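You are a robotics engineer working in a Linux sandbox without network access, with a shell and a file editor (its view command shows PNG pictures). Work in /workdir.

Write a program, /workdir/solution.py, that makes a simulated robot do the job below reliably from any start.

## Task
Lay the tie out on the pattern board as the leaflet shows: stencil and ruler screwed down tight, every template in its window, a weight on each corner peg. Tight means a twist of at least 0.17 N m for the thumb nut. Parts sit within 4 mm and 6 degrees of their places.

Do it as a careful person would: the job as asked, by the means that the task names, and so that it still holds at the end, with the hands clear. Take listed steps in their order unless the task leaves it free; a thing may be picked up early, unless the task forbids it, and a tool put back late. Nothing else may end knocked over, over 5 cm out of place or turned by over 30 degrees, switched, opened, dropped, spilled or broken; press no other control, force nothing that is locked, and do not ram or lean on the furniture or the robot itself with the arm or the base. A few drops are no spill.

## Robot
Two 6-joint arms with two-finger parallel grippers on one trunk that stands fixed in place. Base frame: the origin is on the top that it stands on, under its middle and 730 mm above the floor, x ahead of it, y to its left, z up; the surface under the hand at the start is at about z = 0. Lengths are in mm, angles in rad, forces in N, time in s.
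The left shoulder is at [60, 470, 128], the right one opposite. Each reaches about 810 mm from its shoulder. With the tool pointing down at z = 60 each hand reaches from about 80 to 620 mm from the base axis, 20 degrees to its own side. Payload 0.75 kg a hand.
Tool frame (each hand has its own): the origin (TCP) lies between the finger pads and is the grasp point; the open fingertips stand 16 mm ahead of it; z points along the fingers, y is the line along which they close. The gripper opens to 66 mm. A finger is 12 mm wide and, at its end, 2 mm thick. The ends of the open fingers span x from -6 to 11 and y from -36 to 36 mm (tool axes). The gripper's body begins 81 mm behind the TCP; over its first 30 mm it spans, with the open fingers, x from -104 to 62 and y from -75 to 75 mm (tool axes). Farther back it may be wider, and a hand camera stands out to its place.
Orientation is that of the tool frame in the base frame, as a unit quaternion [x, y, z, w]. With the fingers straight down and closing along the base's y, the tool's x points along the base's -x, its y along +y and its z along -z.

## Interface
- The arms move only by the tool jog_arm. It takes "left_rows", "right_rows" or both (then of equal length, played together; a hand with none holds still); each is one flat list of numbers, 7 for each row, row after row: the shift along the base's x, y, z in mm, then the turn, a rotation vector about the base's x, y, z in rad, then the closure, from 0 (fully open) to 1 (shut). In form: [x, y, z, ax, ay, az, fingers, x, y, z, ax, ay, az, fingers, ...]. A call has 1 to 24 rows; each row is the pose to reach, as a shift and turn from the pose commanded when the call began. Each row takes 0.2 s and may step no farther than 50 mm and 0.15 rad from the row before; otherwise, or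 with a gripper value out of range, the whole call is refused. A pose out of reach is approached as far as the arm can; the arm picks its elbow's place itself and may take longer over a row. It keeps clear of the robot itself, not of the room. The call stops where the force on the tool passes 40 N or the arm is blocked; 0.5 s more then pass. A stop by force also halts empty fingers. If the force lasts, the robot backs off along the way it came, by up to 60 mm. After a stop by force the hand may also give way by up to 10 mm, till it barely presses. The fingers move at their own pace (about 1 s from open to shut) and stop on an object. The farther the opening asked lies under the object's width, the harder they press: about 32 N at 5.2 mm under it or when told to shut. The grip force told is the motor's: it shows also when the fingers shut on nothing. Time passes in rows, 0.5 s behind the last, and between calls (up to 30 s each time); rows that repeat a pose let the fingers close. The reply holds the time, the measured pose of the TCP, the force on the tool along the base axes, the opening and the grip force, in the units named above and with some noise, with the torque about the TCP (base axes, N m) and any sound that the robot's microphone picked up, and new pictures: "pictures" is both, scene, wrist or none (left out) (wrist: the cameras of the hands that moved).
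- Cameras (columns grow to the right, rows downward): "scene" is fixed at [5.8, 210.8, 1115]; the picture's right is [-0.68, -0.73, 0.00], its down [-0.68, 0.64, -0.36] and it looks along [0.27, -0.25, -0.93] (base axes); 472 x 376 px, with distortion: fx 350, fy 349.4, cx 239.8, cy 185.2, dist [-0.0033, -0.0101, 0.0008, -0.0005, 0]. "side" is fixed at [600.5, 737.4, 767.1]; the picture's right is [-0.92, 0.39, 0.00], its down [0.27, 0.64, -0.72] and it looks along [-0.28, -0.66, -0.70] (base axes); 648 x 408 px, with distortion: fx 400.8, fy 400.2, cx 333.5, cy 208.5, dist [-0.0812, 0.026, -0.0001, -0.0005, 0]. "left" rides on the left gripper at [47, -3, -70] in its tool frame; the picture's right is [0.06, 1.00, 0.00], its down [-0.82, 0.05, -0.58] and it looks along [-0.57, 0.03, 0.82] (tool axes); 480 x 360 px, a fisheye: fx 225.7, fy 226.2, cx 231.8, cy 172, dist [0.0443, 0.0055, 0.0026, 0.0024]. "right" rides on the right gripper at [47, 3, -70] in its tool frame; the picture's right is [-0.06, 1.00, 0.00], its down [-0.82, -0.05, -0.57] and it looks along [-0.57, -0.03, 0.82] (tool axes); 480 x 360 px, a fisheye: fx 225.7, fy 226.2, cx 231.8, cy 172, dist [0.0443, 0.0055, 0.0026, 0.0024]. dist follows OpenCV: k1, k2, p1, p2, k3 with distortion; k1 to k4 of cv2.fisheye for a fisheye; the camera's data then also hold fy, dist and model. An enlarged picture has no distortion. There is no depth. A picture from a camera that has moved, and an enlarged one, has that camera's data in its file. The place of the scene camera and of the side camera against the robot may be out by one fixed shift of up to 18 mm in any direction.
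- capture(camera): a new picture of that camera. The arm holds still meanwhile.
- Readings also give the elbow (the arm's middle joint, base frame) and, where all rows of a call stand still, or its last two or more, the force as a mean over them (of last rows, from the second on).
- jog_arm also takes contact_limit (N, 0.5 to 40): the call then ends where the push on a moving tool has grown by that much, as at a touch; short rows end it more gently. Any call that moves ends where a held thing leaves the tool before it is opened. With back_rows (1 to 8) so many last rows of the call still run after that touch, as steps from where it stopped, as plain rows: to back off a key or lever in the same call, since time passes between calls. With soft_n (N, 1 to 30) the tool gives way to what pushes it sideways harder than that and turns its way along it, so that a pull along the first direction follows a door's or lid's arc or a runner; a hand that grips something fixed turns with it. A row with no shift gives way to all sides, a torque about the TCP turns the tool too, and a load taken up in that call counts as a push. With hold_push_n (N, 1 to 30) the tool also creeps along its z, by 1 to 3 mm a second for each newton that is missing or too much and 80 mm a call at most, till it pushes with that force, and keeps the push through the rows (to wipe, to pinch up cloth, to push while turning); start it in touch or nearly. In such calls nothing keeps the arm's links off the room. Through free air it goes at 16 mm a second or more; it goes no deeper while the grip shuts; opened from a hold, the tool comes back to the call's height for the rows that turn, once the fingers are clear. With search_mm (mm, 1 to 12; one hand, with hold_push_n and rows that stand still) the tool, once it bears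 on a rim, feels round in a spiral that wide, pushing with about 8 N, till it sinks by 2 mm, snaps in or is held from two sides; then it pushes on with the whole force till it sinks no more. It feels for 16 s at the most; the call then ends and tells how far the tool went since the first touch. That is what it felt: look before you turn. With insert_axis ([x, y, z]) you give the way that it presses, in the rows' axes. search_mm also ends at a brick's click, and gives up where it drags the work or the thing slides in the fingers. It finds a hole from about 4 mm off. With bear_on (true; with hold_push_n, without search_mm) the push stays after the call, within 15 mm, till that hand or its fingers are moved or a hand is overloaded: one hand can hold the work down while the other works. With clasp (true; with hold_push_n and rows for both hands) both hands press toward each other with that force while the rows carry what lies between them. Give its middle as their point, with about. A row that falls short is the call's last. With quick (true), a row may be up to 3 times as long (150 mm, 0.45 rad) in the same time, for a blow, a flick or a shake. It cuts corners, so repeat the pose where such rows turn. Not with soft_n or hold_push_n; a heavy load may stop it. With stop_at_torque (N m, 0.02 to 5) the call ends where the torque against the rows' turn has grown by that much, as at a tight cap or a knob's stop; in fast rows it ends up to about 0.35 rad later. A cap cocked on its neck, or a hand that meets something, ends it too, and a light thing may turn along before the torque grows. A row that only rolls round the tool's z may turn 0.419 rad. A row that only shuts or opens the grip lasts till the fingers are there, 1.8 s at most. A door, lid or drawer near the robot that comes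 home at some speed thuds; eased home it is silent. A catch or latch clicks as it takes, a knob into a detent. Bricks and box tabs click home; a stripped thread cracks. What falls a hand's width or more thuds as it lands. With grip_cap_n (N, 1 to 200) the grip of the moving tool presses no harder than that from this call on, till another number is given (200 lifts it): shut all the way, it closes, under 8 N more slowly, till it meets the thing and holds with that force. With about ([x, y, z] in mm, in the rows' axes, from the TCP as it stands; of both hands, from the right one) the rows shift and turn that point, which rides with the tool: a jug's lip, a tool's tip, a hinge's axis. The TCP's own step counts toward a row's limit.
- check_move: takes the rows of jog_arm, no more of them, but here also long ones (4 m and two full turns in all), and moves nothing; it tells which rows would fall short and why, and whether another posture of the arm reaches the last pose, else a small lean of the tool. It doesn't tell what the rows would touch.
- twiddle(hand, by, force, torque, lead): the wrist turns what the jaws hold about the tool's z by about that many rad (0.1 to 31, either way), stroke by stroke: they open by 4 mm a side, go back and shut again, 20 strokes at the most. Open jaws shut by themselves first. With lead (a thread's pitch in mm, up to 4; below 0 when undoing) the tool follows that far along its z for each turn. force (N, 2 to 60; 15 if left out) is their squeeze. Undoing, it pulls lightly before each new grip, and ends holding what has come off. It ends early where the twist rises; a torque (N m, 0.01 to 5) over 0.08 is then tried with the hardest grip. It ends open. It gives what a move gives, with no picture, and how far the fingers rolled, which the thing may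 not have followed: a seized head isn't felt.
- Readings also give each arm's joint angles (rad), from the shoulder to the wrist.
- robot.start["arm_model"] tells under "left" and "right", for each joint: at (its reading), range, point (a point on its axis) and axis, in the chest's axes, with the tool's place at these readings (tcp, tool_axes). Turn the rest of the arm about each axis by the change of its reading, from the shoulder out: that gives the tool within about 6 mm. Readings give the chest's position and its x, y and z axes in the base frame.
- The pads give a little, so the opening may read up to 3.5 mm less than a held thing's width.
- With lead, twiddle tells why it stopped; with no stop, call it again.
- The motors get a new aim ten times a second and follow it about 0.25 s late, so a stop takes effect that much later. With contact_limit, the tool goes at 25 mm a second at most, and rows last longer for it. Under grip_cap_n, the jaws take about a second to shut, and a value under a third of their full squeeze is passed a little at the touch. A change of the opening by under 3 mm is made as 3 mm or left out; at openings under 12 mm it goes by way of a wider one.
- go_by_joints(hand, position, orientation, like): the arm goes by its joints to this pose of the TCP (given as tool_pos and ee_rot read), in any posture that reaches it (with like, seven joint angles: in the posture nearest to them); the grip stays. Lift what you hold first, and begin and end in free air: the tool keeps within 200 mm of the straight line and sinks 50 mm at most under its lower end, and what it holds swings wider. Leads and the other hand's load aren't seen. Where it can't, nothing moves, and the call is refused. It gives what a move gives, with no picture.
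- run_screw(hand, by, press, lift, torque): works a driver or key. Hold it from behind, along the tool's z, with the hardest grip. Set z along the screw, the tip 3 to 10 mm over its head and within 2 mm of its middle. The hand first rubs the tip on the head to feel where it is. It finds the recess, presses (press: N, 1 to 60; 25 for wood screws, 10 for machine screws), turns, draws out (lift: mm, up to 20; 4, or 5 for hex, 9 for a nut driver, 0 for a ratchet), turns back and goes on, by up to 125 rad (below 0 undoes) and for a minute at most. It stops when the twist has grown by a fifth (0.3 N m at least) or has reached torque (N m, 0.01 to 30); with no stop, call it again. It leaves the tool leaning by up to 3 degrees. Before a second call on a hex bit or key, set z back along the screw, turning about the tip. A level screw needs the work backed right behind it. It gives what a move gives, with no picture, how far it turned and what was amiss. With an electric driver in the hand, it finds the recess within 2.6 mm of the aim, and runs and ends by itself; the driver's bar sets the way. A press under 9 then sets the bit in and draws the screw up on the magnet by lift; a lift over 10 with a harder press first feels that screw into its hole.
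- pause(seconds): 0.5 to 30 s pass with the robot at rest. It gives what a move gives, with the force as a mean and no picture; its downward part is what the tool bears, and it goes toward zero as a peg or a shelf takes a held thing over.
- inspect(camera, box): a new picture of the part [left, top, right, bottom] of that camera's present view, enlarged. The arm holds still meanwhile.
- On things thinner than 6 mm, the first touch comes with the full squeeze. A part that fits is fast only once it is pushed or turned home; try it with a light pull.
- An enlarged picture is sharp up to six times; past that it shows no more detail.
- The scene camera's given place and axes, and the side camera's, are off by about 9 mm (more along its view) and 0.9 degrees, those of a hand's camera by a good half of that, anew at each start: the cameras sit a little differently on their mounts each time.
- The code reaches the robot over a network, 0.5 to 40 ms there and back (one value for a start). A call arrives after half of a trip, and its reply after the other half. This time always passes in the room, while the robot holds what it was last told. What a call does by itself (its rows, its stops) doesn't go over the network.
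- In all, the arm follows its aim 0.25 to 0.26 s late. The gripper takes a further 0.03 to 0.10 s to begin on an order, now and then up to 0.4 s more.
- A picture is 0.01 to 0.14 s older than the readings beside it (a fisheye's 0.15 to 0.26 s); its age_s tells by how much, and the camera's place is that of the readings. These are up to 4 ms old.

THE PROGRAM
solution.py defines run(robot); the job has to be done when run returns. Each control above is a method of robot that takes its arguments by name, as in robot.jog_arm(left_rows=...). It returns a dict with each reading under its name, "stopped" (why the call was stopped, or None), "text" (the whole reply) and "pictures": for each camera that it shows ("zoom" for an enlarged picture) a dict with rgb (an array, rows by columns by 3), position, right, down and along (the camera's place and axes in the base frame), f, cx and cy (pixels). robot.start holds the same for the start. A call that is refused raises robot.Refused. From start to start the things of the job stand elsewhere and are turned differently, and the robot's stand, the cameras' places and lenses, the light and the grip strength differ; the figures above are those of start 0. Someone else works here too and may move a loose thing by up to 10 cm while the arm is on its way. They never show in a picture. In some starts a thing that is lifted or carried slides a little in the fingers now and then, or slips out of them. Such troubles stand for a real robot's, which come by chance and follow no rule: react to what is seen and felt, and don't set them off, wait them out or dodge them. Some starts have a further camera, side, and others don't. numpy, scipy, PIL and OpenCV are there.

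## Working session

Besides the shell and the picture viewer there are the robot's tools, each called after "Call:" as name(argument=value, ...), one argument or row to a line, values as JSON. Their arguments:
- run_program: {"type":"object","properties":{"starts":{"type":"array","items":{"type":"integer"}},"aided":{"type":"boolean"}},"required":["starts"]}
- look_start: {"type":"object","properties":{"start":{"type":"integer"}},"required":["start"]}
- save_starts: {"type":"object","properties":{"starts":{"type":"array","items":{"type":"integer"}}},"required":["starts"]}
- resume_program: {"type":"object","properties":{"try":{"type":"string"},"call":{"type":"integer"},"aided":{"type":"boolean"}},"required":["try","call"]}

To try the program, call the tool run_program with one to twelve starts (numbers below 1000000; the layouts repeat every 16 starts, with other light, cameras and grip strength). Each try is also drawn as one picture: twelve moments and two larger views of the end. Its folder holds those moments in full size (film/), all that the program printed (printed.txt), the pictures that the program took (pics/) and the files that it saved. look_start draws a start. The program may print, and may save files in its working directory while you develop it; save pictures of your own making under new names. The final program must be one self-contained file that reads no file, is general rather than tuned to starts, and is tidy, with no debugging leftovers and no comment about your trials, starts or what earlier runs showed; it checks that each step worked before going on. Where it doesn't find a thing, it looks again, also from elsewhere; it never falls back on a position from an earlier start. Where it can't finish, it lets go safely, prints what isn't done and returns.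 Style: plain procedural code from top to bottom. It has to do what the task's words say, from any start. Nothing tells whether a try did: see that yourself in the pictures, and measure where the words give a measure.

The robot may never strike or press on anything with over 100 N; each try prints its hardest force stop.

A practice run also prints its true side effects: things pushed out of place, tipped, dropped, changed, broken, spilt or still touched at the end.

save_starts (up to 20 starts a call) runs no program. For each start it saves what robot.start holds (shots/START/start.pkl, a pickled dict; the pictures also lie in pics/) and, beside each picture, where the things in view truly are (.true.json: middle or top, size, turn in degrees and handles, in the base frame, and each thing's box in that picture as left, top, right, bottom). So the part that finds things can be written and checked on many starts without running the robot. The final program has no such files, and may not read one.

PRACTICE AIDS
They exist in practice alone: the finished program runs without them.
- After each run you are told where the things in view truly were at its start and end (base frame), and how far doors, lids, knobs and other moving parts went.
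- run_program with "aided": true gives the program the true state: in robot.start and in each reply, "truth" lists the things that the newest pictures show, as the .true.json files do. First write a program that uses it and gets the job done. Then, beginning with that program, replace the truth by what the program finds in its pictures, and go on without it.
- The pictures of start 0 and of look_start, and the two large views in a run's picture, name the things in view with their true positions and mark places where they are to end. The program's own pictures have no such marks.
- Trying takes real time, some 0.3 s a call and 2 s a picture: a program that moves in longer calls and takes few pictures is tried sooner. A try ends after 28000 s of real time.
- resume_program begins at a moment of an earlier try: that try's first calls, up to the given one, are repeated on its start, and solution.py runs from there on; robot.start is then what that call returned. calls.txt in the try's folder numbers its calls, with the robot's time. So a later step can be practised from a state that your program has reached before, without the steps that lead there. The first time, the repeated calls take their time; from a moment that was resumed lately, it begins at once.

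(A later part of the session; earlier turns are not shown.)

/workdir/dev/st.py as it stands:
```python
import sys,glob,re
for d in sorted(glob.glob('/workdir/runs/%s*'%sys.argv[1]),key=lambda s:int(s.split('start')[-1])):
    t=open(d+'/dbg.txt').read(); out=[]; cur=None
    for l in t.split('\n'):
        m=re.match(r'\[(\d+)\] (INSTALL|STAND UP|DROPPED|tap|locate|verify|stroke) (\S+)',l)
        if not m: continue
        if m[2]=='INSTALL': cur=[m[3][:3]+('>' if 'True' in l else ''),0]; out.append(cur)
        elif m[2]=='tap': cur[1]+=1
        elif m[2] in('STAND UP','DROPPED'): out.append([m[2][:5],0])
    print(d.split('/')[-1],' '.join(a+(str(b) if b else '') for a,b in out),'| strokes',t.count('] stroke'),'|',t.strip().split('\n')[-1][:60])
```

Call:
run_program(
  starts=[28,29,30,31,32,33,34,35,36,37,38,39],
)

```text
start 28: the program ran to its end; ended at 1266 s after 931 calls; force stops 0; side effects: none; picture: runs/031_start28/film.png
truly, at the start (base frame, mm): pattern board middle [402.0, -1.0, 28.0], turned -90.0 degrees; tie stencil middle [497.0, 316.0, 21.0], turned -3.0 degrees; guide ruler middle [237.0, 0.0, 20.0], turned -90.0 degrees; knot template middle [496.0, -453.0, 18.0], turned 5.0 degrees; upper blade template middle [474.0, -254.0, 21.0], turned -105.0 degrees; middle blade template middle [314.0, -398.0, 21.0], turned -80.0 degrees; lower blade template middle [315.0, -251.0, 21.0], turned -100.0 degrees; tip template middle [409.0, -429.0, 21.0], turned 46.0 degrees; collar template middle [479.0, -327.0, 21.0], turned -110.0 degrees; collar template middle [408.0, -320.0, 21.0], turned -127.0 degrees; pattern weight middle [236.0, 185.0, 20.0], turned -90.0 degrees; pattern weight middle [233.0, -185.0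, 20.0], turned -90.0 degrees; pattern weight middle [233.0, -275.0, 20.0], turned -90.0 degrees; pattern weight middle [232.0, -365.0, 20.0], turned -90.0 degrees; thumb nut middle [162.0, 304.0, 8.0], turned 138.0 degrees; thumb nut middle [55.0, 298.0, 8.0], turned 167.0 degrees
truly, at the end (base frame, mm): pattern board middle [401.0, 0.0, 28.0], turned -91.0 degrees; tie stencil middle [401.0, 0.0, 37.0], turned -90.0 degrees; guide ruler middle [338.0, 0.0, 31.0], turned -90.0 degrees; knot template middle [423.0, 83.0, 37.0], turned -90.0 degrees; upper blade template middle [425.0, 41.0, 37.0], turned -91.0 degrees; middle blade template middle [425.0, 5.0, 37.0], turned -91.0 degrees; lower blade template middle [425.0, -37.0, 37.0], turned -91.0 degrees; tip template middle [422.0, -73.0, 37.0], turned -90.0 degrees; collar template middle [387.0, 82.0, 37.0], turned -91.0 degrees; collar template middle [461.0, 81.0, 37.0], turned -91.0 degrees; pattern weight middle [477.0, 157.0, 28.0], turned -115.0 degrees; pattern weight middle [474.0, -159.0, 28.0], turned -43.0 degrees; pattern weight middle [327.0, 158.0, 28.0], turned 153.0 degrees; pattern weight middle [325.0, -157.0, 28.0], turned -57.0 degrees; thumb nut middle [339.0, 96.0, 41.0], turned 122.0 degrees; thumb nut middle [337.0, -94.0, 41.0], turned -42.0 degrees
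The tie is laid out.

start 29: the program ran to its end; ended at 1435 s after 1108 calls; force stops 0; side effects: none; picture: runs/031_start29/film.png
truly, at the start (base frame, mm): pattern board middle [394.0, -5.0, 28.0], turned -91.0 degrees; tie stencil middle [419.0, 373.0, 21.0], turned 85.0 degrees; guide ruler middle [229.0, -3.0, 20.0], turned -91.0 degrees; knot template middle [384.0, -332.0, 21.0], turned -71.0 degrees; upper blade template middle [456.0, -262.0, 21.0], turned 4.0 degrees; middle blade template middle [327.0, -450.0, 20.0], turned -83.0 degrees; lower blade template middle [305.0, -254.0, 21.0], turned -101.0 degrees; tip template middle [410.0, -421.0, 21.0], turned 26.0 degrees; collar template middle [495.0, -330.0, 21.0], turned -2.0 degrees; collar template middle [385.0, -261.0, 21.0], turned -76.0 degrees; pattern weight middle [230.0, 182.0, 20.0], turned -91.0 degrees; pattern weight middle [224.0, -188.0, 20.0], turned -91.0 degrees; pattern weight middle [223.0, -278.0, 20.0], turned -91.0 degrees; pattern weight middle [221.0, -368.0, 20.0], turned -91.0 degrees; thumb nut middle [236.0, 397.0, 17.0], turned -84.0 degrees; thumb nut middle [124.0, 126.0, 8.0], turned -57.0 degrees
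truly, at the end (base frame, mm): pattern board middle [393.0, -5.0, 28.0], turned -91.0 degrees; tie stencil middle [393.0, -5.0, 37.0], turned -91.0 degrees; guide ruler middle [330.0, -4.0, 31.0], turned -91.0 degrees; knot template middle [416.0, 76.0, 37.0], turned -91.0 degrees; upper blade template middle [417.0, 35.0, 37.0], turned -91.0 degrees; middle blade template middle [417.0, -3.0, 37.0], turned -91.0 degrees; lower blade template middle [415.0, -43.0, 37.0], turned -91.0 degrees; tip template middle [413.0, -78.0, 37.0], turned -91.0 degrees; collar template middle [380.0, 76.0, 37.0], turned -91.0 degrees; collar template middle [453.0, 75.0, 37.0], turned -91.0 degrees; pattern weight middle [469.0, 151.0, 28.0], turned -126.0 degrees; pattern weight middle [466.0, -165.0, 28.0], turned -73.0 degrees; pattern weight middle [320.0, 153.0, 28.0], turned 160.0 degrees; pattern weight middle [316.0, -162.0, 28.0], turned -54.0 degrees; thumb nut middle [328.0, -99.0, 41.0], turned -77.0 degrees; thumb nut middle [331.0, 91.0, 41.0], turned -80.0 degrees
The tie is laid out.

start 30: the program ran to its end; ended at 1360 s after 1015 calls; force stops 0; side effects: none; picture: runs/031_start30/film.png
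truly, at the start (base frame, mm): pattern board middle [392.0, 20.0, 28.0], turned -89.0 degrees; tie stencil middle [390.0, 432.0, 21.0], turned 158.0 degrees; guide ruler middle [227.0, 16.0, 20.0], turned -89.0 degrees; knot template middle [330.0, -309.0, 21.0], turned -152.0 degrees; upper blade template middle [404.0, -239.0, 21.0], turned -12.0 degrees; middle blade template middle [315.0, -380.0, 21.0], turned -79.0 degrees; lower blade template middle [312.0, -232.0, 21.0], turned -99.0 degrees; tip template middle [451.0, -419.0, 21.0], turned -172.0 degrees; collar template middle [419.0, -310.0, 21.0], turned 145.0 degrees; collar template middle [530.0, -385.0, 17.0], turned 23.0 degrees; pattern weight middle [222.0, 201.0, 20.0], turned -89.0 degrees; pattern weight middle [229.0, -169.0, 20.0], turned -89.0 degrees; pattern weight middle [231.0, -259.0, 20.0], turned -89.0 degrees; pattern weight middle [232.0, -349.0, 20.0], turned -89.0 degrees; thumb nut middle [70.0, 120.0, 8.0], turned 63.0 degrees; thumb nut middle [183.0, 424.0, 17.0], turned -43.0 degrees
truly, at the end (base frame, mm): pattern board middle [389.0, 20.0, 28.0], turned -89.0 degrees; tie stencil middle [389.0, 19.0, 37.0], turned -89.0 degrees; guide ruler middle [326.0, 17.0, 31.0], turned -89.0 degrees; knot template middle [409.0, 102.0, 37.0], turned -89.0 degrees; upper blade template middle [411.0, 59.0, 37.0], turned -89.0 degrees; middle blade template middle [412.0, 22.0, 37.0], turned -89.0 degrees; lower blade template middle [413.0, -18.0, 37.0], turned -89.0 degrees; tip template middle [413.0, -54.0, 37.0], turned -89.0 degrees; collar template middle [373.0, 99.0, 37.0], turned -88.0 degrees; collar template middle [446.0, 101.0, 37.0], turned -88.0 degrees;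 pattern weight middle [460.0, 178.0, 28.0], turned -95.0 degrees; pattern weight middle [468.0, -136.0, 28.0], turned -68.0 degrees; pattern weight middle [309.0, 176.0, 28.0], turned 155.0 degrees; pattern weight middle [319.0, -140.0, 28.0], turned -58.0 degrees; thumb nut middle [323.0, 113.0, 41.0], turned 28.0 degrees; thumb nut middle [328.0, -77.0, 41.0], turned -95.0 degrees
The tie is laid out.

start 31: the program ran to its end; ended at 1342 s after 964 calls; force stops 0; side effects: none; picture: runs/031_start31/film.png
truly, at the start (base frame, mm): pattern board middle [400.0, 16.0, 28.0], turned -91.0 degrees; tie stencil middle [405.0, 367.0, 21.0], turned -7.0 degrees; guide ruler middle [235.0, 18.0, 20.0], turned -91.0 degrees; knot template middle [400.0, -371.0, 21.0], turned -15.0 degrees; upper blade template middle [472.0, -237.0, 21.0], turned -106.0 degrees; middle blade template middle [311.0, -339.0, 21.0], turned -114.0 degrees; lower blade template middle [331.0, -241.0, 21.0], turned 27.0 degrees; tip template middle [475.0, -383.0, 21.0], turned -66.0 degrees; collar template middle [477.0, -310.0, 21.0], turned -111.0 degrees; collar template middle [414.0, -230.0, 21.0], turned 86.0 degrees; pattern weight middle [235.0, 203.0, 20.0], turned -91.0 degrees; pattern weight middle [232.0, -167.0, 20.0], turned -91.0 degrees; pattern weight middle [231.0, -257.0, 20.0], turned -91.0 degrees; pattern weight middle [230.0, -347.0, 20.0], turned -91.0 degrees; thumb nut middle [154.0, 220.0, 8.0], turned -74.0 degrees; thumb nut middle [202.0, 355.0, 17.0], turned 157.0 degrees
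truly, at the end (base frame, mm): pattern board middle [397.0, 18.0, 28.0], turned -91.0 degrees; tie stencil middle [397.0, 18.0, 37.0], turned -91.0 degrees; guide ruler middle [335.0, 18.0, 31.0], turned -91.0 degrees; knot template middle [421.0, 99.0, 37.0], turned -91.0 degrees; upper blade template middle [421.0, 58.0, 37.0], turned -92.0 degrees; middle blade template middle [421.0, 20.0, 37.0], turned -91.0 degrees; lower blade template middle [420.0, -20.0, 37.0], turned -91.0 degrees; tip template middle [418.0, -55.0, 37.0], turned -91.0 degrees; collar template middle [384.0, 99.0, 37.0], turned -91.0 degrees; collar template middle [457.0, 98.0, 37.0], turned -91.0 degrees; pattern weight middle [475.0, 173.0, 28.0], turned -142.0 degrees; pattern weight middle [468.0, -142.0, 28.0], turned -59.0 degrees; pattern weight middle [324.0, 177.0, 28.0], turned 154.0 degrees; pattern weight middle [319.0, -138.0, 28.0], turned -56.0 degrees; thumb nut middle [336.0, 114.0, 41.0], turned -107.0 degrees; thumb nut middle [332.0, -76.0, 41.0], turned -139.0 degrees
The tie is laid out.

start 32: the program ran to its end; ended at 1357 s after 1012 calls; force stops 0; side effects: none; picture: runs/031_start32/film.png
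truly, at the start (base frame, mm): pattern board middle [395.0, -10.0, 28.0], turned -90.0 degrees; tie stencil middle [427.0, 365.0, 21.0], turned -124.0 degrees; guide ruler middle [230.0, -10.0, 20.0], turned -90.0 degrees; knot template middle [510.0, -437.0, 21.0], turned -137.0 degrees; upper blade template middle [452.0, -275.0, 21.0], turned -176.0 degrees; middle blade template middle [303.0, -459.0, 19.0], turned 18.0 degrees; lower blade template middle [310.0, -260.0, 21.0], turned -100.0 degrees; tip template middle [408.0, -424.0, 21.0], turned -114.0 degrees; collar template middle [474.0, -335.0, 21.0], turned -110.0 degrees; collar template middle [391.0, -265.0, 21.0], turned -75.0 degrees; pattern weight middle [228.0, 175.0, 20.0], turned -90.0 degrees; pattern weight middle [228.0, -195.0, 20.0], turned -90.0 degrees; pattern weight middle [228.0, -285.0, 20.0], turned -90.0 degrees; pattern weight middle [228.0, -375.0, 20.0], turned -90.0 degrees; thumb nut middle [106.0, 351.0, 8.0], turned -86.0 degrees; thumb nut middle [212.0, 418.0, 17.0], turned -103.0 degrees
truly, at the end (base frame, mm): pattern board middle [393.0, -9.0, 28.0], turned -90.0 degrees; tie stencil middle [394.0, -10.0, 37.0], turned -90.0 degrees; guide ruler middle [331.0, -8.0, 31.0], turned -90.0 degrees; knot template middle [417.0, 71.0, 37.0], turned -90.0 degrees; upper blade template middle [418.0, 29.0, 37.0], turned -91.0 degrees; middle blade template middle [417.0, -9.0, 37.0], turned -91.0 degrees; lower blade template middle [417.0, -48.0, 37.0], turned -90.0 degrees; tip template middle [415.0, -83.0, 37.0], turned -90.0 degrees; collar template middle [379.0, 70.0, 37.0], turned -90.0 degrees; collar template middle [453.0, 71.0, 37.0], turned -90.0 degrees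; pattern weight middle [470.0, 148.0, 28.0], turned -120.0 degrees; pattern weight middle [467.0, -169.0, 28.0], turned -70.0 degrees; pattern weight middle [319.0, 149.0, 28.0], turned 174.0 degrees; pattern weight middle [317.0, -167.0, 28.0], turned -61.0 degrees; thumb nut middle [331.0, 86.0, 41.0], turned -64.0 degrees; thumb nut middle [330.0, -104.0, 41.0], turned -108.0 degrees
The tie is laid out.

start 33: the program ran to its end; ended at 1545 s after 1126 calls; force stops 0; side effects: none; picture: runs/031_start33/film.png
truly, at the start (base frame, mm): pattern board middle [395.0, -10.0, 28.0], turned -90.0 degrees; tie stencil middle [409.0, 354.0, 21.0], turned -15.0 degrees; guide ruler middle [230.0, -10.0, 20.0], turned -90.0 degrees; knot template middle [396.0, -434.0, 21.0], turned -3.0 degrees; upper blade template middle [520.0, -265.0, 20.0], turned 155.0 degrees; middle blade template middle [314.0, -434.0, 21.0], turned 2.0 degrees; lower blade template middle [310.0, -260.0, 21.0], turned -100.0 degrees; tip template middle [470.0, -434.0, 21.0], turned 161.0 degrees; collar template middle [501.0, -349.0, 21.0], turned 5.0 degrees; collar template middle [394.0, -300.0, 21.0], turned -126.0 degrees; pattern weight middle [228.0, 175.0, 20.0], turned -90.0 degrees; pattern weight middle [228.0, -195.0, 20.0], turned -90.0 degrees; pattern weight middle [228.0, -285.0, 20.0], turned -90.0 degrees; pattern weight middle [228.0, -375.0, 20.0], turned -90.0 degrees; thumb nut middle [103.0, 110.0, 8.0], turned 139.0 degrees; thumb nut middle [237.0, 376.0, 17.0], turned -104.0 degrees
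truly, at the end (base frame, mm): pattern board middle [394.0, -10.0, 28.0], turned -90.0 degrees; tie stencil middle [393.0, -10.0, 37.0], turned -90.0 degrees; guide ruler middle [330.0, -10.0, 31.0], turned -90.0 degrees; knot template middle [415.0, 71.0, 37.0], turned -90.0 degrees; upper blade template middle [416.0, 29.0, 37.0], turned -90.0 degrees; middle blade template middle [416.0, -8.0, 37.0], turned -90.0 degrees; lower blade template middle [416.0, -47.0, 37.0], turned -90.0 degrees; tip template middle [415.0, -83.0, 37.0], turned -90.0 degrees; collar template middle [378.0, 71.0, 37.0], turned -90.0 degrees; collar template middle [452.0, 71.0, 37.0], turned -90.0 degrees; pattern weight middle [468.0, 149.0, 28.0], turned -99.0 degrees; pattern weight middle [468.0, -169.0, 28.0], turned -22.0 degrees; pattern weight middle [104.0, -58.0, 3.0], turned -136.0 degrees; pattern weight middle [318.0, 147.0, 28.0], turned -163.0 degrees; thumb nut middle [331.0, 85.0, 41.0], turned 113.0 degrees; thumb nut middle [331.0, -105.0, 41.0], turned -30.0 degrees
Not in place: weight

start 34: the program ran to its end; ended at 1365 s after 997 calls; force stops 0; side effects: none; picture: runs/031_start34/film.png
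truly, at the start (base frame, mm): pattern board middle [395.0, -10.0, 28.0], turned -90.0 degrees; tie stencil middle [334.0, 358.0, 21.0], turned -82.0 degrees; guide ruler middle [230.0, -10.0, 20.0], turned -90.0 degrees; knot template middle [391.0, -337.0, 21.0], turned -70.0 degrees; upper blade template middle [483.0, -268.0, 21.0], turned -110.0 degrees; middle blade template middle [306.0, -381.0, 21.0], turned 81.0 degrees; lower blade template middle [310.0, -260.0, 21.0], turned -100.0 degrees; tip template middle [402.0, -426.0, 21.0], turned 146.0 degrees; collar template middle [474.0, -335.0, 21.0], turned -110.0 degrees; collar template middle [498.0, -424.0, 21.0], turned -149.0 degrees; pattern weight middle [228.0, 175.0, 20.0], turned -90.0 degrees; pattern weight middle [228.0, -195.0, 20.0], turned -90.0 degrees; pattern weight middle [228.0, -285.0, 20.0], turned -90.0 degrees; pattern weight middle [228.0, -375.0, 20.0], turned -90.0 degrees; thumb nut middle [177.0, 364.0, 11.0], turned -17.0 degrees; thumb nut middle [133.0, 351.0, 8.0], turned -48.0 degrees
truly, at the end (base frame, mm): pattern board middle [394.0, -9.0, 28.0], turned -90.0 degrees; tie stencil middle [394.0, -8.0, 37.0], turned -90.0 degrees; guide ruler middle [331.0, -8.0, 31.0], turned -90.0 degrees; knot template middle [415.0, 74.0, 37.0], turned -90.0 degrees; upper blade template middle [417.0, 31.0, 37.0], turned -91.0 degrees; middle blade template middle [418.0, -6.0, 37.0], turned -91.0 degrees; lower blade template middle [417.0, -46.0, 37.0], turned -90.0 degrees; tip template middle [415.0, -82.0, 37.0], turned -90.0 degrees; collar template middle [379.0, 73.0, 37.0], turned -90.0 degrees; collar template middle [453.0, 72.0, 37.0], turned -90.0 degrees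; pattern weight middle [468.0, 149.0, 28.0], turned -111.0 degrees; pattern weight middle [468.0, -167.0, 28.0], turned -47.0 degrees; pattern weight middle [318.0, 149.0, 28.0], turned 168.0 degrees; pattern weight middle [320.0, -168.0, 28.0], turned -50.0 degrees; thumb nut middle [331.0, 86.0, 41.0], turned -27.0 degrees; thumb nut middle [331.0, -104.0, 41.0], turned 8.0 degrees
The tie is laid out.

start 35: the program ran to its end; ended at 1258 s after 923 calls; force stops 0; side effects: none; picture: runs/031_start35/film.png
truly, at the start (base frame, mm): pattern board middle [394.0, -26.0, 28.0], turned -90.0 degrees; tie stencil middle [330.0, 355.0, 21.0], turned -19.0 degrees; guide ruler middle [229.0, -25.0, 20.0], turned -90.0 degrees; knot template middle [307.0, -359.0, 21.0], turned 2.0 degrees; upper blade template middle [469.0, -330.0, 21.0], turned -165.0 degrees; middle blade template middle [369.0, -450.0, 21.0], turned 17.0 degrees; lower blade template middle [307.0, -275.0, 21.0], turned -100.0 degrees; tip template middle [487.0, -428.0, 21.0], turned 170.0 degrees; collar template middle [387.0, -353.0, 21.0], turned -28.0 degrees; collar template middle [387.0, -281.0, 21.0], turned -75.0 degrees; pattern weight middle [228.0, 160.0, 20.0], turned -90.0 degrees; pattern weight middle [225.0, -210.0, 20.0], turned -90.0 degrees; pattern weight middle [225.0, -300.0, 20.0], turned -90.0 degrees; pattern weight middle [224.0, -390.0, 20.0], turned -90.0 degrees; thumb nut middle [80.0, 249.0, 8.0], turned 140.0 degrees; thumb nut middle [125.0, 155.0, 8.0], turned -111.0 degrees
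truly, at the end (base frame, mm): pattern board middle [392.0, -27.0, 28.0], turned -90.0 degrees; tie stencil middle [393.0, -28.0, 37.0], turned -90.0 degrees; guide ruler middle [329.0, -28.0, 31.0], turned -90.0 degrees; knot template middle [415.0, 54.0, 37.0], turned -90.0 degrees; upper blade template middle [416.0, 11.0, 37.0], turned -91.0 degrees; middle blade template middle [417.0, -25.0, 37.0], turned -91.0 degrees; lower blade template middle [416.0, -66.0, 37.0], turned -90.0 degrees; tip template middle [414.0, -101.0, 37.0], turned -90.0 degrees; collar template middle [379.0, 53.0, 37.0], turned -90.0 degrees; collar template middle [453.0, 51.0, 37.0], turned -90.0 degrees; pattern weight middle [467.0, 130.0, 28.0], turned -127.0 degrees; pattern weight middle [468.0, -185.0, 28.0], turned -57.0 degrees; pattern weight middle [317.0, 131.0, 28.0], turned -174.0 degrees; pattern weight middle [316.0, -184.0, 28.0], turned -51.0 degrees; thumb nut middle [329.0, -122.0, 41.0], turned -112.0 degrees; thumb nut middle [330.0, 68.0, 41.0], turned -140.0 degrees
The tie is laid out.

start 36: the program ran to its end; ended at 2978 s after 1941 calls; force stops 0; side effects: none; picture: runs/031_start36/film.png
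truly, at the start (base frame, mm): pattern board middle [395.0, -10.0, 28.0], turned -90.0 degrees; tie stencil middle [385.0, 374.0, 21.0], turned 90.0 degrees; guide ruler middle [230.0, -10.0, 20.0], turned -90.0 degrees; knot template middle [405.0, -357.0, 21.0], turned 32.0 degrees; upper blade template middle [504.0, -268.0, 21.0], turned -78.0 degrees; middle blade template middle [310.0, -408.0, 21.0], turned -80.0 degrees; lower blade template middle [310.0, -260.0, 21.0], turned -100.0 degrees; tip template middle [407.0, -444.0, 21.0], turned -105.0 degrees; collar template middle [524.0, -335.0, 19.0], turned 21.0 degrees; collar template middle [391.0, -265.0, 21.0], turned -75.0 degrees; pattern weight middle [228.0, 175.0, 20.0], turned -90.0 degrees; pattern weight middle [228.0, -195.0, 20.0], turned -90.0 degrees; pattern weight middle [228.0, -285.0, 20.0], turned -90.0 degrees; pattern weight middle [228.0, -375.0, 20.0], turned -90.0 degrees; thumb nut middle [81.0, 293.0, 8.0], turned 171.0 degrees; thumb nut middle [261.0, 390.0, 17.0], turned 60.0 degrees
truly, at the end (base frame, mm): pattern board middle [388.0, -2.0, 28.0], turned -92.0 degrees; tie stencil middle [388.0, -1.0, 37.0], turned -92.0 degrees; guide ruler middle [324.0, 1.0, 31.0], turned -92.0 degrees; knot template middle [413.0, 80.0, 37.0], turned -92.0 degrees; upper blade template middle [413.0, 36.0, 37.0], turned -93.0 degrees; middle blade template middle [411.0, -1.0, 37.0], turned -93.0 degrees; lower blade template middle [409.0, -40.0, 37.0], turned -92.0 degrees; tip template middle [406.0, -75.0, 37.0], turned -92.0 degrees; collar template middle [376.0, 80.0, 37.0], turned -93.0 degrees; collar template middle [449.0, 77.0, 37.0], turned -93.0 degrees; pattern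 weight middle [469.0, 153.0, 28.0], turned -118.0 degrees; pattern weight middle [456.0, -164.0, 28.0], turned -85.0 degrees; pattern weight middle [319.0, 159.0, 28.0], turned 175.0 degrees; pattern weight middle [306.0, -156.0, 28.0], turned -37.0 degrees; thumb nut middle [321.0, -94.0, 41.0], turned -117.0 degrees; thumb nut middle [329.0, 95.0, 41.0], turned -8.0 degrees
The tie is laid out.

start 37: the program ran to its end; ended at 1251 s after 911 calls; force stops 0; side effects: none; picture: runs/031_start37/film.png
truly, at the start (base frame, mm): pattern board middle [390.0, -2.0, 28.0], turned -90.0 degrees; tie stencil middle [407.0, 400.0, 21.0], turned 19.0 degrees; guide ruler middle [225.0, -3.0, 20.0], turned -90.0 degrees; knot template middle [389.0, -328.0, 21.0], turned -70.0 degrees; upper blade template middle [303.0, -352.0, 21.0], turned -70.0 degrees; middle blade template middle [340.0, -441.0, 21.0], turned -171.0 degrees; lower blade template middle [307.0, -253.0, 21.0], turned -100.0 degrees; tip template middle [450.0, -411.0, 21.0], turned -148.0 degrees; collar template middle [473.0, -326.0, 21.0], turned -110.0 degrees; collar template middle [398.0, -264.0, 21.0], turned 163.0 degrees; pattern weight middle [222.0, 182.0, 20.0], turned -90.0 degrees; pattern weight middle [225.0, -188.0, 20.0], turned -90.0 degrees; pattern weight middle [226.0, -278.0, 20.0], turned -90.0 degrees; pattern weight middle [226.0, -368.0, 20.0], turned -90.0 degrees; thumb nut middle [209.0, 401.0, 17.0], turned -91.0 degrees; thumb nut middle [76.0, 255.0, 8.0], turned -12.0 degrees
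truly, at the end (base frame, mm): pattern board middle [387.0, -2.0, 28.0], turned -90.0 degrees; tie stencil middle [388.0, -2.0, 37.0], turned -90.0 degrees; guide ruler middle [324.0, -3.0, 31.0], turned -90.0 degrees; knot template middle [409.0, 80.0, 37.0], turned -90.0 degrees; upper blade template middle [410.0, 37.0, 37.0], turned -90.0 degrees; middle blade template middle [411.0, 0.0, 37.0], turned -90.0 degrees; lower blade template middle [411.0, -39.0, 37.0], turned -90.0 degrees; tip template middle [410.0, -75.0, 37.0], turned -89.0 degrees; collar template middle [372.0, 80.0, 37.0], turned -90.0 degrees; collar template middle [447.0, 79.0, 37.0], turned -90.0 degrees; pattern weight middle [460.0, 156.0, 28.0], turned -120.0 degrees; pattern weight middle [463.0, -159.0, 28.0], turned -14.0 degrees; pattern weight middle [312.0, 156.0, 28.0], turned -172.0 degrees; pattern weight middle [313.0, -162.0, 28.0], turned -60.0 degrees; thumb nut middle [325.0, -98.0, 41.0], turned -93.0 degrees; thumb nut middle [323.0, 92.0, 41.0], turned 1.0 degrees
The tie is laid out.

start 38: the program ran to its end; ended at 1385 s after 957 calls; force stops 0; side effects: none; picture: runs/031_start38/film.png
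truly, at the start (base frame, mm): pattern board middle [395.0, -10.0, 28.0], turned -90.0 degrees; tie stencil middle [343.0, 310.0, 21.0], turned -177.0 degrees; guide ruler middle [230.0, -10.0, 20.0], turned -90.0 degrees; knot template middle [328.0, -376.0, 21.0], turned -136.0 degrees; upper blade template middle [466.0, -243.0, 21.0], turned 68.0 degrees; middle blade template middle [329.0, -462.0, 17.0], turned -69.0 degrees; lower blade template middle [310.0, -260.0, 21.0], turned -100.0 degrees; tip template middle [462.0, -420.0, 21.0], turned -43.0 degrees; collar template middle [475.0, -335.0, 21.0], turned -110.0 degrees; collar template middle [391.0, -265.0, 21.0], turned -75.0 degrees; pattern weight middle [228.0, 175.0, 20.0], turned -90.0 degrees; pattern weight middle [228.0, -195.0, 20.0], turned -90.0 degrees; pattern weight middle [228.0, -285.0, 20.0], turned -90.0 degrees; pattern weight middle [228.0, -375.0, 20.0], turned -90.0 degrees; thumb nut middle [58.0, 298.0, 8.0], turned 59.0 degrees; thumb nut middle [83.0, 167.0, 8.0], turned 137.0 degrees
truly, at the end (base frame, mm): pattern board middle [392.0, -11.0, 28.0], turned -90.0 degrees; tie stencil middle [393.0, -10.0, 37.0], turned -90.0 degrees; guide ruler middle [329.0, -10.0, 31.0], turned -90.0 degrees; knot template middle [415.0, 72.0, 37.0], turned -90.0 degrees; upper blade template middle [416.0, 30.0, 37.0], turned -90.0 degrees; middle blade template middle [417.0, -7.0, 37.0], turned -91.0 degrees; lower blade template middle [416.0, -48.0, 37.0], turned -90.0 degrees; tip template middle [414.0, -83.0, 37.0], turned -90.0 degrees; collar template middle [378.0, 71.0, 37.0], turned -90.0 degrees; collar template middle [451.0, 71.0, 37.0], turned -90.0 degrees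; pattern weight middle [467.0, 147.0, 28.0], turned -114.0 degrees; pattern weight middle [467.0, -168.0, 28.0], turned -55.0 degrees; pattern weight middle [318.0, 148.0, 28.0], turned 165.0 degrees; pattern weight middle [318.0, -168.0, 28.0], turned -66.0 degrees; thumb nut middle [329.0, -106.0, 41.0], turned -95.0 degrees; thumb nut middle [330.0, 84.0, 41.0], turned 105.0 degrees
The tie is laid out.

start 39: the program ran to its end; ended at 1528 s after 1146 calls; force stops 0; side effects: none; picture: runs/031_start39/film.png
truly, at the start (base frame, mm): pattern board middle [395.0, 40.0, 28.0], turned -90.0 degrees; tie stencil middle [385.0, 412.0, 21.0], turned 14.0 degrees; guide ruler middle [230.0, 40.0, 20.0], turned -90.0 degrees; knot template middle [391.0, -287.0, 21.0], turned -70.0 degrees; upper blade template middle [469.0, -212.0, 21.0], turned -105.0 degrees; middle blade template middle [327.0, -411.0, 18.0], turned 121.0 degrees; lower blade template middle [311.0, -233.0, 21.0], turned -153.0 degrees; tip template middle [441.0, -369.0, 21.0], turned -85.0 degrees; collar template middle [488.0, -277.0, 21.0], turned 95.0 degrees; collar template middle [391.0, -215.0, 21.0], turned -75.0 degrees; pattern weight middle [228.0, 225.0, 20.0], turned -90.0 degrees; pattern weight middle [228.0, -145.0, 20.0], turned -90.0 degrees; pattern weight middle [228.0, -235.0, 20.0], turned -90.0 degrees; pattern weight middle [228.0, -325.0, 20.0], turned -90.0 degrees; thumb nut middle [120.0, 219.0, 8.0], turned 52.0 degrees; thumb nut middle [170.0, 353.0, 12.0], turned 85.0 degrees
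truly, at the end (base frame, mm): pattern board middle [393.0, 40.0, 28.0], turned -90.0 degrees; tie stencil middle [394.0, 40.0, 37.0], turned -90.0 degrees; guide ruler middle [330.0, 40.0, 31.0], turned -90.0 degrees; knot template middle [416.0, 122.0, 37.0], turned -90.0 degrees; upper blade template middle [417.0, 80.0, 37.0], turned -90.0 degrees; middle blade template middle [418.0, 43.0, 37.0], turned -90.0 degrees; lower blade template middle [417.0, 3.0, 37.0], turned -91.0 degrees; tip template middle [415.0, -33.0, 37.0], turned -90.0 degrees; collar template middle [379.0, 121.0, 37.0], turned -90.0 degrees; collar template middle [453.0, 121.0, 37.0], turned -90.0 degrees; pattern weight middle [467.0, 198.0, 28.0], turned -112.0 degrees; pattern weight middle [468.0, -118.0, 28.0], turned -77.0 degrees; pattern weight middle [317.0, 197.0, 28.0], turned 165.0 degrees; pattern weight middle [319.0, -117.0, 28.0], turned -59.0 degrees; thumb nut middle [330.0, 135.0, 41.0], turned 42.0 degrees; thumb nut middle [330.0, -55.0, 41.0], turned -113.0 degrees
The tie is laid out.
```

```bash
cd /workdir; python3 dev/st.py 031; grep -n -A200 'checkpoint p14' runs/031_start33/dbg.txt | grep -v '  press' | cut -c1-200 | head -90
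```

```text
031_start28 ste1 rul1 nut1 nut> nut1 blu1 red> red4 ora1 pur1 yel1 tea> tea1 pin> pin1 wei1 wei1 wei> DROPP wei> wei1 wei1 | strokes 21 | The tie is laid out.
031_start29 ste1 rul6 nut1 nut> nut2 blu> blu1 red> red5 ora1 pur1 yel4 tea> tea1 pin> pin5 wei1 wei1 wei> wei1 wei1 | strokes 20 | The tie is laid out.
031_start30 ste1 rul1 nut1 nut> nut3 blu> blu2 red> red3 ora1 pur1 yel2 tea> tea1 pin> pin2 wei1 wei1 wei> wei1 wei1 | strokes 22 | The tie is laid out.
031_start31 ste1 rul1 nut1 nut> nut1 blu> blu1 red> red3 ora1 pur1 yel2 tea> tea1 pin> pin1 wei1 wei1 wei> DROPP wei1 wei1 | strokes 23 | The tie is laid out.
031_start32 ste1 rul1 nut1 nut> DROPP nut6 blu2 red> red3 ora3 pur1 yel1 tea> tea1 pin1 wei1 wei1 wei> wei1 wei1 | strokes 21 | The tie is laid out.
031_start33 ste1 rul4 nut1 nut> nut1 blu> blu1 red> red1 ora1 pur1 yel1 tea> tea1 pin> pin4 wei2 wei1 wei> DROPP wei> wei wei wei> wei1 wei wei wei wei wei wei wei | strokes 23 | Not in place: weight
031_start34 ste1 rul1 STAND STAND nut1 nut> nut> nut1 blu1 red> red4 ora2 pur1 yel1 tea> tea1 pin1 wei1 wei1 wei> wei1 wei1 | strokes 21 | The tie is laid out.
031_start35 ste1 rul1 nut1 nut> nut nut1 blu1 red> red2 ora1 pur1 yel2 tea> tea1 pin1 wei1 wei1 wei> wei1 wei1 | strokes 20 | The tie is laid out.
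031_start36 ste1 rul1 nut1 nut> nut1 blu1 red> red1 ora1 pur1 yel1 tea> tea1 pin> pin> pin1 wei1 wei DROPP wei1 wei> wei1 wei1 | strokes 176 | The tie is laid out.
031_start37 ste1 rul1 nut1 nut> nut1 blu2 red> red3 ora1 pur1 yel1 tea> tea1 pin1 wei1 wei1 wei> wei1 wei1 | strokes 19 | The tie is laid out.
031_start38 ste1 rul1 nut1 nut> nut1 blu> blu1 red> red1 ora1 pur1 yel1 tea> tea1 pin1 wei1 wei1 wei> wei1 wei1 | strokes 23 | The tie is laid out.
031_start39 ste1 rul1 nut1 STAND nut> DROPP nut> nut1 blu> blu1 red> red4 ora2 pur1 yel1 tea> tea2 pin> pin2 wei1 wei1 wei> wei1 wei1 | strokes 33 | The tie is laid out.
448:checkpoint p14 981
449-[989] spot weight [409.63  80.12  38.8 ] 0.0 1 0.02 0.03 [395.23  61.98  24.78]
450-[993] spot weight [100.24 -44.25  14.  ] 0.72 104 0.48 0.49 [ 98.45 -55.34   0.06]
451-[993] INSTALL weight right inf False 50 0.0
452-[1000] spot weight [410.35  80.79  38.8 ] 0.0 1 0.0 13.06 [428.45  63.56  31.48]
453-[1008] spot weight [ 216.77 -376.46   14.  ] 0.1 14 0.05 0.03 [ 217.79 -376.14   17.03]
454-[1012] spot weight [407.55 -72.01  38.8 ] 0.07 5 0.03 0.01 [410.72 -51.54  28.85]
455-[1016] spot weight [ 97.28 -66.    14.  ] 0.72 102 0.61 0.82 [ 97.4  -58.44  -1.21]
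456-[1016] INSTALL weight right inf False 50 0.0
457-[1024] spot weight [410.08  78.53  38.8 ] 0.0 1 0.01 0.01 [431.9   63.85  28.79]
458-[1032] spot weight [ 215.59 -375.98   14.  ] 0.15 21 0.06 0.08 [ 217.05 -380.86    8.84]
459-[1036] spot weight [408.25 -54.53  38.8 ] 0.07 5 0.03 0.01 [410.44 -55.81  28.78]
460-[1040] spot weight [ 97.41 -66.75  14.  ] 0.7 99 0.61 0.76 [ 96.75 -58.94  -1.16]
461-[1040] INSTALL weight right inf False 50 0.0
462-[1048] spot weight [410.39  80.45  38.8 ] 0.05 7 0.03 40.13 [387.25  71.12  36.63]
463-[1052] spot weight [ 97.07 -45.1   14.  ] 0.69 101 0.45 0.68 [ 98.82 -55.7   -0.43]
464-[1052] INSTALL weight right inf False 50 0.0
465-[1059] spot weight [411.2   79.54  38.8 ] 0.01 1 0.02 48.66 [421.74  68.79  37.43]
466-[1070] spot weight [407.82 -72.1   38.8 ] 0.05 4 0.02 0.01 [406.14 -50.52  28.84]
467-[1074] spot weight [ 96.38 -64.92  14.  ] 0.71 101 0.61 0.75 [ 97.47 -58.65  -1.13]
468-[1074] INSTALL weight right inf False 50 0.0
469-[1082] spot weight [409.83  79.49  38.8 ] 0.05 7 0.02 35.46 [386.25  74.63  40.3 ]
470-[1093] spot weight [406.59 -71.36  38.8 ] 0.03 2 0.02 0.02 [403.16 -54.81  28.78]
471-[1097] spot weight [101.39 -63.82  14.  ] 0.69 98 0.57 0.97 [ 97.67 -58.43  -1.47]
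472-[1097] INSTALL weight right inf False 50 0.0
473-[1102] spot weight [219.52 173.64  14.  ] 0.08 9 0.07 29.1 [197.62 192.53  12.54]
474-[1106] spot weight [410.77  79.08  38.8 ] 0.03 4 0.02 32.85 [391.5   69.72  41.86]
475-[1114] spot weight [ 216.57 -375.49   14.  ] 0.13 19 0.07 0.07 [ 217.37 -375.67   17.06]
476-[1118] spot weight [409.15 -54.33  38.8 ] 0.08 8 0.04 50.6 [424.64 -45.89  47.  ]
477-[1122] spot weight [ 96.13 -64.13  14.  ] 0.7 100 0.58 0.85 [ 97.2  -58.31  -1.31]
478-[1122] INSTALL weight right inf False 50 0.0
479-Not in place: weight
```

View /workdir/runs/031_start33/film.png

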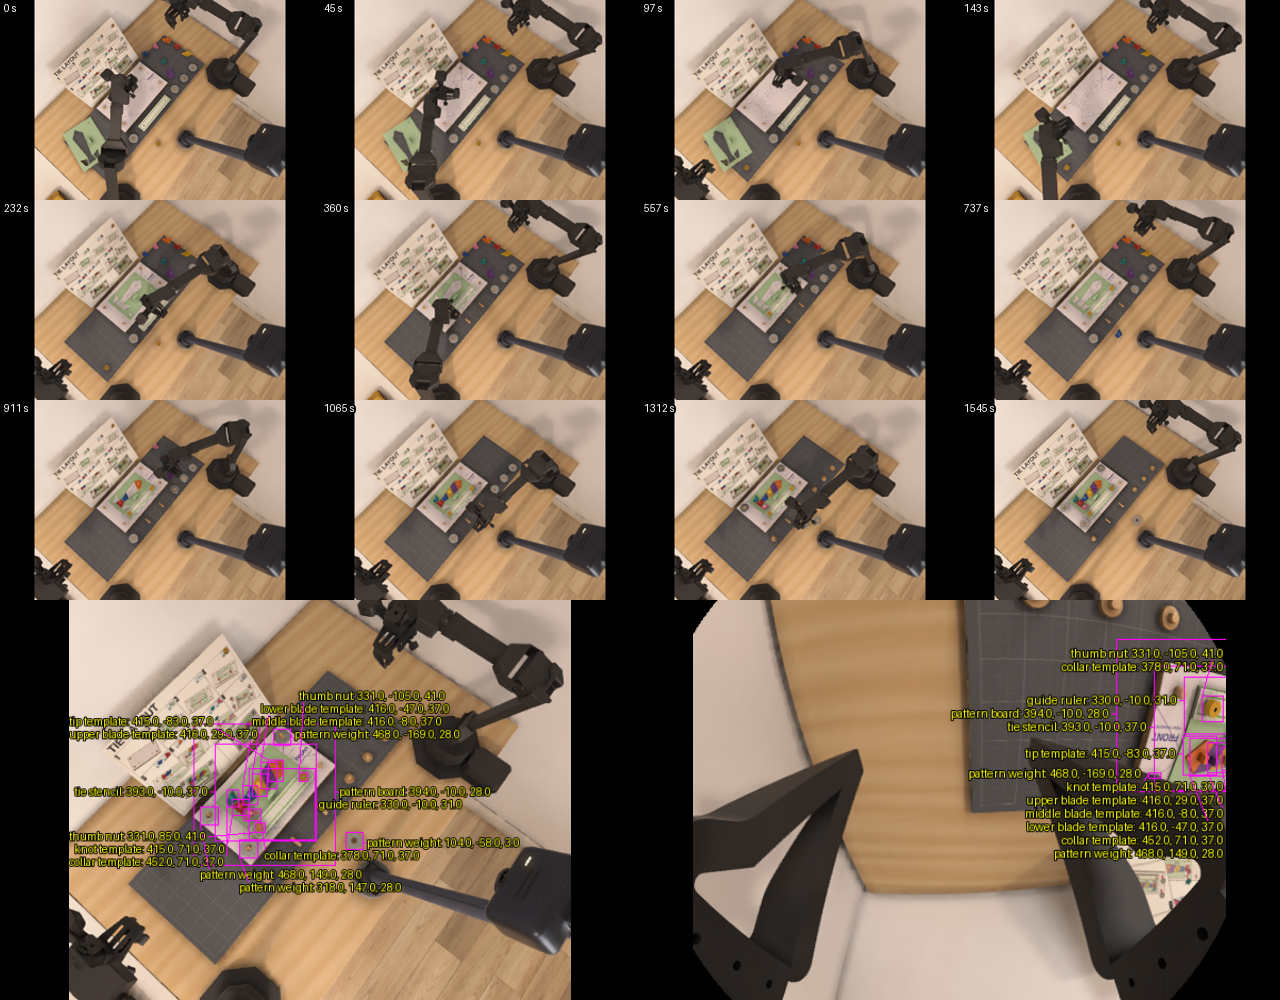

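```bash
cd /workdir; sed -n '/checkpoint p13/,/checkpoint p14/p' runs/031_start33/dbg.txt | grep -v '  press' | cut -c1-200 | head -70
```

```text
checkpoint p13 881
[881] INSTALL weight right 0.51 True 50 0.0
[885] locate weight 0.82 100 0.58 [ 220.04 -284.26   15.71] [-0.47  0.26 -0.45] 0.51
[887] at grip [1.03 0.82 0.01 0.15]
[888] closed 48.3 [0.26 0.52 0.05 0.15]
  [890] STOPPED stopped in row 3 (right hand): the held thing left the tool; the commanded pose is now the measured one
[890] DROPPED weight [ 221.08 -283.86   82.04]
[894] spot weight [ 221.09 -283.26   14.  ] 0.84 102 0.62 0.49 [ 220.32 -284.42   16.08]
[894] INSTALL weight right 0.51 True 50 0.0
[897] locate weight 0.8 97 0.58 [ 220.26 -284.65   15.9 ] [-0.05 -0.23 -0.17] 0.65
[900] at grip [0.92 0.29 0.1  0.03]
[901] closed 49.0 [0.82 0.01 0.01 0.12]
[907] hold 0.79 99 0.5 [-0.26  0.33  0.76] [ 0.4  -1.3   0.03]
[910] set down [ 0.02 -0.41 -1.33]
[913] INSTALL weight left 0.21 False 50 0.0
[922] locate weight 0.0 1 0.0 [118.27  15.27   0.  ] [-21.75  15.39   1.23] 0.0
[926] spot weight [ 96.26 -54.78  14.  ] 0.79 106 0.52 0.24 [ 98.56 -58.16  -0.92]
[926] INSTALL weight left inf False 50 0.0
[926] INSTALL weight right 0.54 True 50 0.0
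[931] locate weight 0.8 97 0.59 [ 219.35 -373.99   16.09] [-0.75  0.24 -0.29] 0.79
[933] at grip [0.49 0.56 0.11 0.19]
[934] closed 48.3 [1.15 0.41 0.12 0.16]
[939] hold 0.76 96 0.5 [-0.55  0.23  1.33] [ 0.05 -1.17  0.01]
[941] set down [-1.01 -0.34 -1.38]
[944] INSTALL weight left 0.27 False 50 0.0
[952] locate weight 0.8 97 0.5 [139.02  -0.05   0.19] [-0.09 -0.15  1.58] 0.44
[955] at grip [0.98 0.58 0.18 0.54]
[956] closed 48.3 [0.35 0.67 0.18 0.8 ]
[960] hold 0.89 110 0.58 [ 0.67  0.2  -0.94] [ 0.09 -0.49 -0.04]
[961] sighted 0.83 469 [ 0.12  0.78 -0.95] [-0.16 -0.07 -0.26]
[963] hold 0.73 91 0.41 [ 0.64  0.24 -0.83] [-0.01 -0.26  0.02]
[964] sighted 0.82 459 [-0.25 -0.5  -0.94] [-0.19 -0.14  0.09]
[967] tap 0 3 [ 0.34 -1.33 15.3 ] [-0.53 -0.26  0.09]
[970] down 1.08 [ 0.11 -0.44  2.69]
[971] down -2 [ 0.19 -0.48  0.89]
[977] sighted 0.84 499 [ 0.4   0.23 -1.11] [-0.09 -0.02 -0.12]
[977] verify weight False 0.31 0.74 78 0.44 [ 0.65 -1.13  3.34] [-4.83 -4.38 -1.27] 
[981] sighted 0.84 453 [-0.13  0.66 -0.4 ] [-0.11  0.02  0.02]
[981] verify weight True 0.37 0.66 61 0.37 [ 0.43 -1.44  0.63] [-0.12 -0.1   0.  ] 
checkpoint p14 981
```

```bash
cd /workdir; grep -n 'checkpoint\|INSTALL' runs/031_start36/dbg.txt | head -12; sed -n '/checkpoint p2/,/checkpoint p4/p' runs/031_start36/dbg.txt | grep '] stroke\|verify\|checkpoint\|spot' | cut -c1-170 | awk 'NR<60 || NR%8==0' 
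```

```text
22:checkpoint p0 130
23:[130] INSTALL stencil left 1.07 False 32 11.46
40:checkpoint p1 161
41:[161] INSTALL ruler right 0.0 False 45 0.0
57:checkpoint p2 192
58:[192] INSTALL nut left 0.0 False 24.7 0.0
355:checkpoint p3 818
356:[818] INSTALL nut left 0.69 True 24.7 0.0
362:[838] INSTALL nut right 0.23 False 24.7 0.0
635:checkpoint p4 1450
636:[1450] INSTALL blue right 2.46 False 14 21.77
651:checkpoint p5 1478
checkpoint p2 192
[232] stroke False [-0.08  0.22 -0.16] 0.16 -2.69 23.6 19.9 0.09  
[238] stroke False [ 0.05  0.42 -0.73] 0.37 -2.69 23.6 20.1 0.09  
[243] stroke False [-0.26 -0.    0.74] 0.52 -2.69 23.6 19.9 0.08  
[249] stroke False [ 0.15  0.58 -1.73] 0.42 -2.69 24.0 19.9 0.09  
[255] stroke False [-0.89  0.71  0.46] 0.47 -2.69 24.0 19.9 0.07  
[260] stroke False [ 0.37 -0.45  1.15] 0.64 -2.69 23.6 19.5 0.05  
[268] stroke False [-0.21  0.76 -0.49] 0.73 -2.69 23.6 19.5 0.13  
[273] stroke False [0.28 0.07 0.24] 0.52 2.24 23.6 20.3 -0.16 stopped in row 4 (left hand): the torque grew by t 
[278] stroke True [-0.14 -1.23  0.39] 0.76 2.32 23.6 19.8 0.09  
[285] stroke True [ 0.27 -0.49  0.33] 0.59 1.53 23.6 19.8 0.12  
[290] stroke True [-0.83  0.14 -0.58] 0.66 0.71 23.6 20.4 0.11  
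[295] stroke True [-1.04  1.43 -0.57] 0.77 -0.09 23.6 19.8 0.14  
[302] stroke True [ 0.98 -0.04 -0.13] 0.87 2.29 23.6 20.6 0.1  
[307] stroke True [-0.12  0.4  -0.49] 0.7 1.51 23.6 20.2 0.12  
[312] stroke True [-0.07  0.37 -0.77] 0.64 0.71 23.6 20.2 0.15  
[317] stroke True [-0.16  0.44 -0.78] 0.64 -0.09 23.6 20.7 0.1  
[323] stroke True [-0.02 -0.33 -0.95] 0.68 2.32 23.6 19.8 0.1  
[328] stroke True [ 0.21  0.12 -0.86] 0.69 1.51 23.6 19.9 0.2  
[333] stroke True [ 0.38 -0.11 -0.74] 0.58 0.71 23.6 20.0 0.16  
[338] stroke True [ 0.6  -0.92 -0.83] 0.69 -0.09 23.6 20.2 0.1  
[343] stroke True [-0.07 -0.13 -1.08] 0.76 2.31 23.6 20.1 0.11  
[348] stroke True [ 0.78  0.35 -0.83] 0.54 1.52 24.0 20.1 0.14  
[353] stroke True [ 1.33  0.28 -0.92] 0.71 0.71 23.6 19.9 0.13  
[359] stroke True [-0.47 -0.1  -1.16] 0.73 -0.08 24.0 20.1 0.14  
[366] stroke True [-0.79 -1.11  0.91] 0.92 2.31 24.0 20.2 0.17  
[372] stroke True [-0.76  0.08  0.35] 0.6 1.52 24.0 19.4 0.16  
[377] stroke True [-0.62  0.31  0.2 ] 0.34 0.71 24.0 19.8 0.14  
[382] stroke True [-0.08  0.02  0.11] 0.43 -0.09 24.0 19.8 0.13  
[396] stroke False [ 0.1  -0.1  -0.85] 0.04 2.42 23.6 19.8 -0.15 stopped in row 3 (left hand): the torque grew by t 
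[401] stroke True [-0.09 -0.72 -0.69] 0.19 2.32 23.6 20.1 0.15  
[407] stroke True [ 2.02  0.68 -0.35] 0.07 1.55 23.6 20.0 0.25  
[414] stroke True [-0.19 -0.27 -0.97] 0.54 0.75 23.6 20.1 0.21  
[419] stroke True [-0.61  0.68 -1.35] 0.5 -0.09 24.0 20.4 0.17  
[426] stroke True [-0.42 -1.15 -0.9 ] 0.85 2.3 23.6 20.2 0.17  
[431] stroke True [-0.32 -0.19 -0.74] 0.45 1.52 23.6 20.1 0.18  
[437] stroke True [-0.37 -0.3  -1.26] 0.16 0.73 23.6 19.5 0.18  
[444] stroke True [-0.53 -0.03  0.92] 0.62 -0.07 24.0 20.3 0.21  
[451] stroke True [-0.11 -1.56  1.8 ] 0.43 2.3 23.6 20.3 0.15  
[458] stroke True [-0.38 -0.21  0.57] 0.09 1.51 23.6 20.4 0.15  
[463] stroke True [-0.44 -0.73  1.03] 0.39 0.72 23.6 19.9 0.21  
[468] stroke True [-0.43  0.39  1.02] 0.34 -0.09 23.6 20.0 0.23  
[473] stroke True [0.56 0.39 1.52] 0.3 2.31 23.6 19.3 0.18  
[478] stroke True [0.14 0.26 1.52] 0.32 1.52 23.6 20.4 0.19  
[483] stroke True [ 0.15 -0.55  0.68] 0.19 0.71 23.6 20.3 0.22  
[488] stroke True [-0.7   1.03  0.43] 0.36 -0.09 23.6 19.7 0.13  
[494] stroke True [-0.5  -1.6   0.98] 0.62 2.3 23.6 19.7 0.2  
[499] stroke True [-0.53  0.18  0.9 ] 0.39 1.51 23.6 20.2 0.21  
[504] stroke True [ 0.21 -0.24  1.04] 0.54 0.72 23.6 20.1 0.18  
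[509] stroke True [ 0.34 -1.03  1.01] 0.83 -0.09 23.6 20.2 0.19  
[514] stroke True [0.65 1.4  1.2 ] 0.34 2.31 23.6 19.9 0.22  
[520] stroke True [ 0.12  0.16 -0.85] 0.26 1.52 23.6 20.1 0.22  
[526] stroke True [-0.27  0.29  0.78] 0.56 0.72 23.6 20.1 0.2  
[532] stroke True [ 0.65 -1.26 -1.01] 0.99 -0.08 23.6 19.4 0.16  
[537] stroke True [ 0.62 -0.18 -1.85] 0.77 2.31 23.6 19.7 0.22  
[544] stroke True [ 0.41  0.67 -0.54] 0.15 1.52 23.6 20.0 0.22  
[549] stroke True [-0.14 -0.17 -0.53] 0.39 0.72 23.6 19.9 0.19  
[562] stroke False [ 0.26  0.98 -0.92] 0.25 2.66 24.0 19.7 -0.11 stopped in row 2 (left hand): the torque grew by t 
[567] stroke True [ 0.18  0.48 -1.04] 0.09 2.32 23.6 19.9 0.13  
[607] stroke True [ 1.14  0.21 -0.39] 0.31 1.51 23.6 20.6 0.2  
[653] stroke True [ 0.98  0.54 -0.71] 0.29 1.51 23.6 19.8 0.15  
[700] stroke True [-3.03 -2.97  0.45] 0.17 1.53 23.2 20.2 0.22  
[772] stroke True [-3.55 -1.57  0.01] 0.68 1.56 23.2 20.0 0.14  
[876] stroke False [-0.2   0.43 -0.54] 0.05 -2.68 23.6 20.1 0.05  
[929] stroke True [-0.52 -0.76 -1.21] 0.92 2.32 23.6 20.2 0.15  
[980] stroke True [0.18 0.22 0.35] 0.2 2.31 23.6 20.1 0.13  
[1025] stroke True [-1.15  0.98  0.48] 0.21 2.31 23.6 20.2 0.12  
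[1077] stroke True [ 0.49  0.28 -0.04] 0.46 -0.08 23.6 19.7 0.18  
[1122] stroke True [ 0.11  0.34 -0.56] 0.97 -0.07 23.6 20.0 0.15  
[1177] stroke True [0.21 0.31 0.56] 0.49 -0.1 23.6 20.1 0.11  
[1237] stroke False [10.09 -9.93 -1.53] 1.41 1.11 0.0 15.8 -0.06 stopped in row 12 (right hand): the held thing lef 
[1287] stroke True [ 0.25  0.52 -1.52] 0.66 0.72 23.6 19.6 0.26  
[1353] stroke True [0.21 0.26 1.94] 0.34 0.7 23.6 19.7 0.16  
[1421] stroke True [ 1.01 -3.52 -1.69] 0.66 0.69 23.2 20.1 0.21  
```

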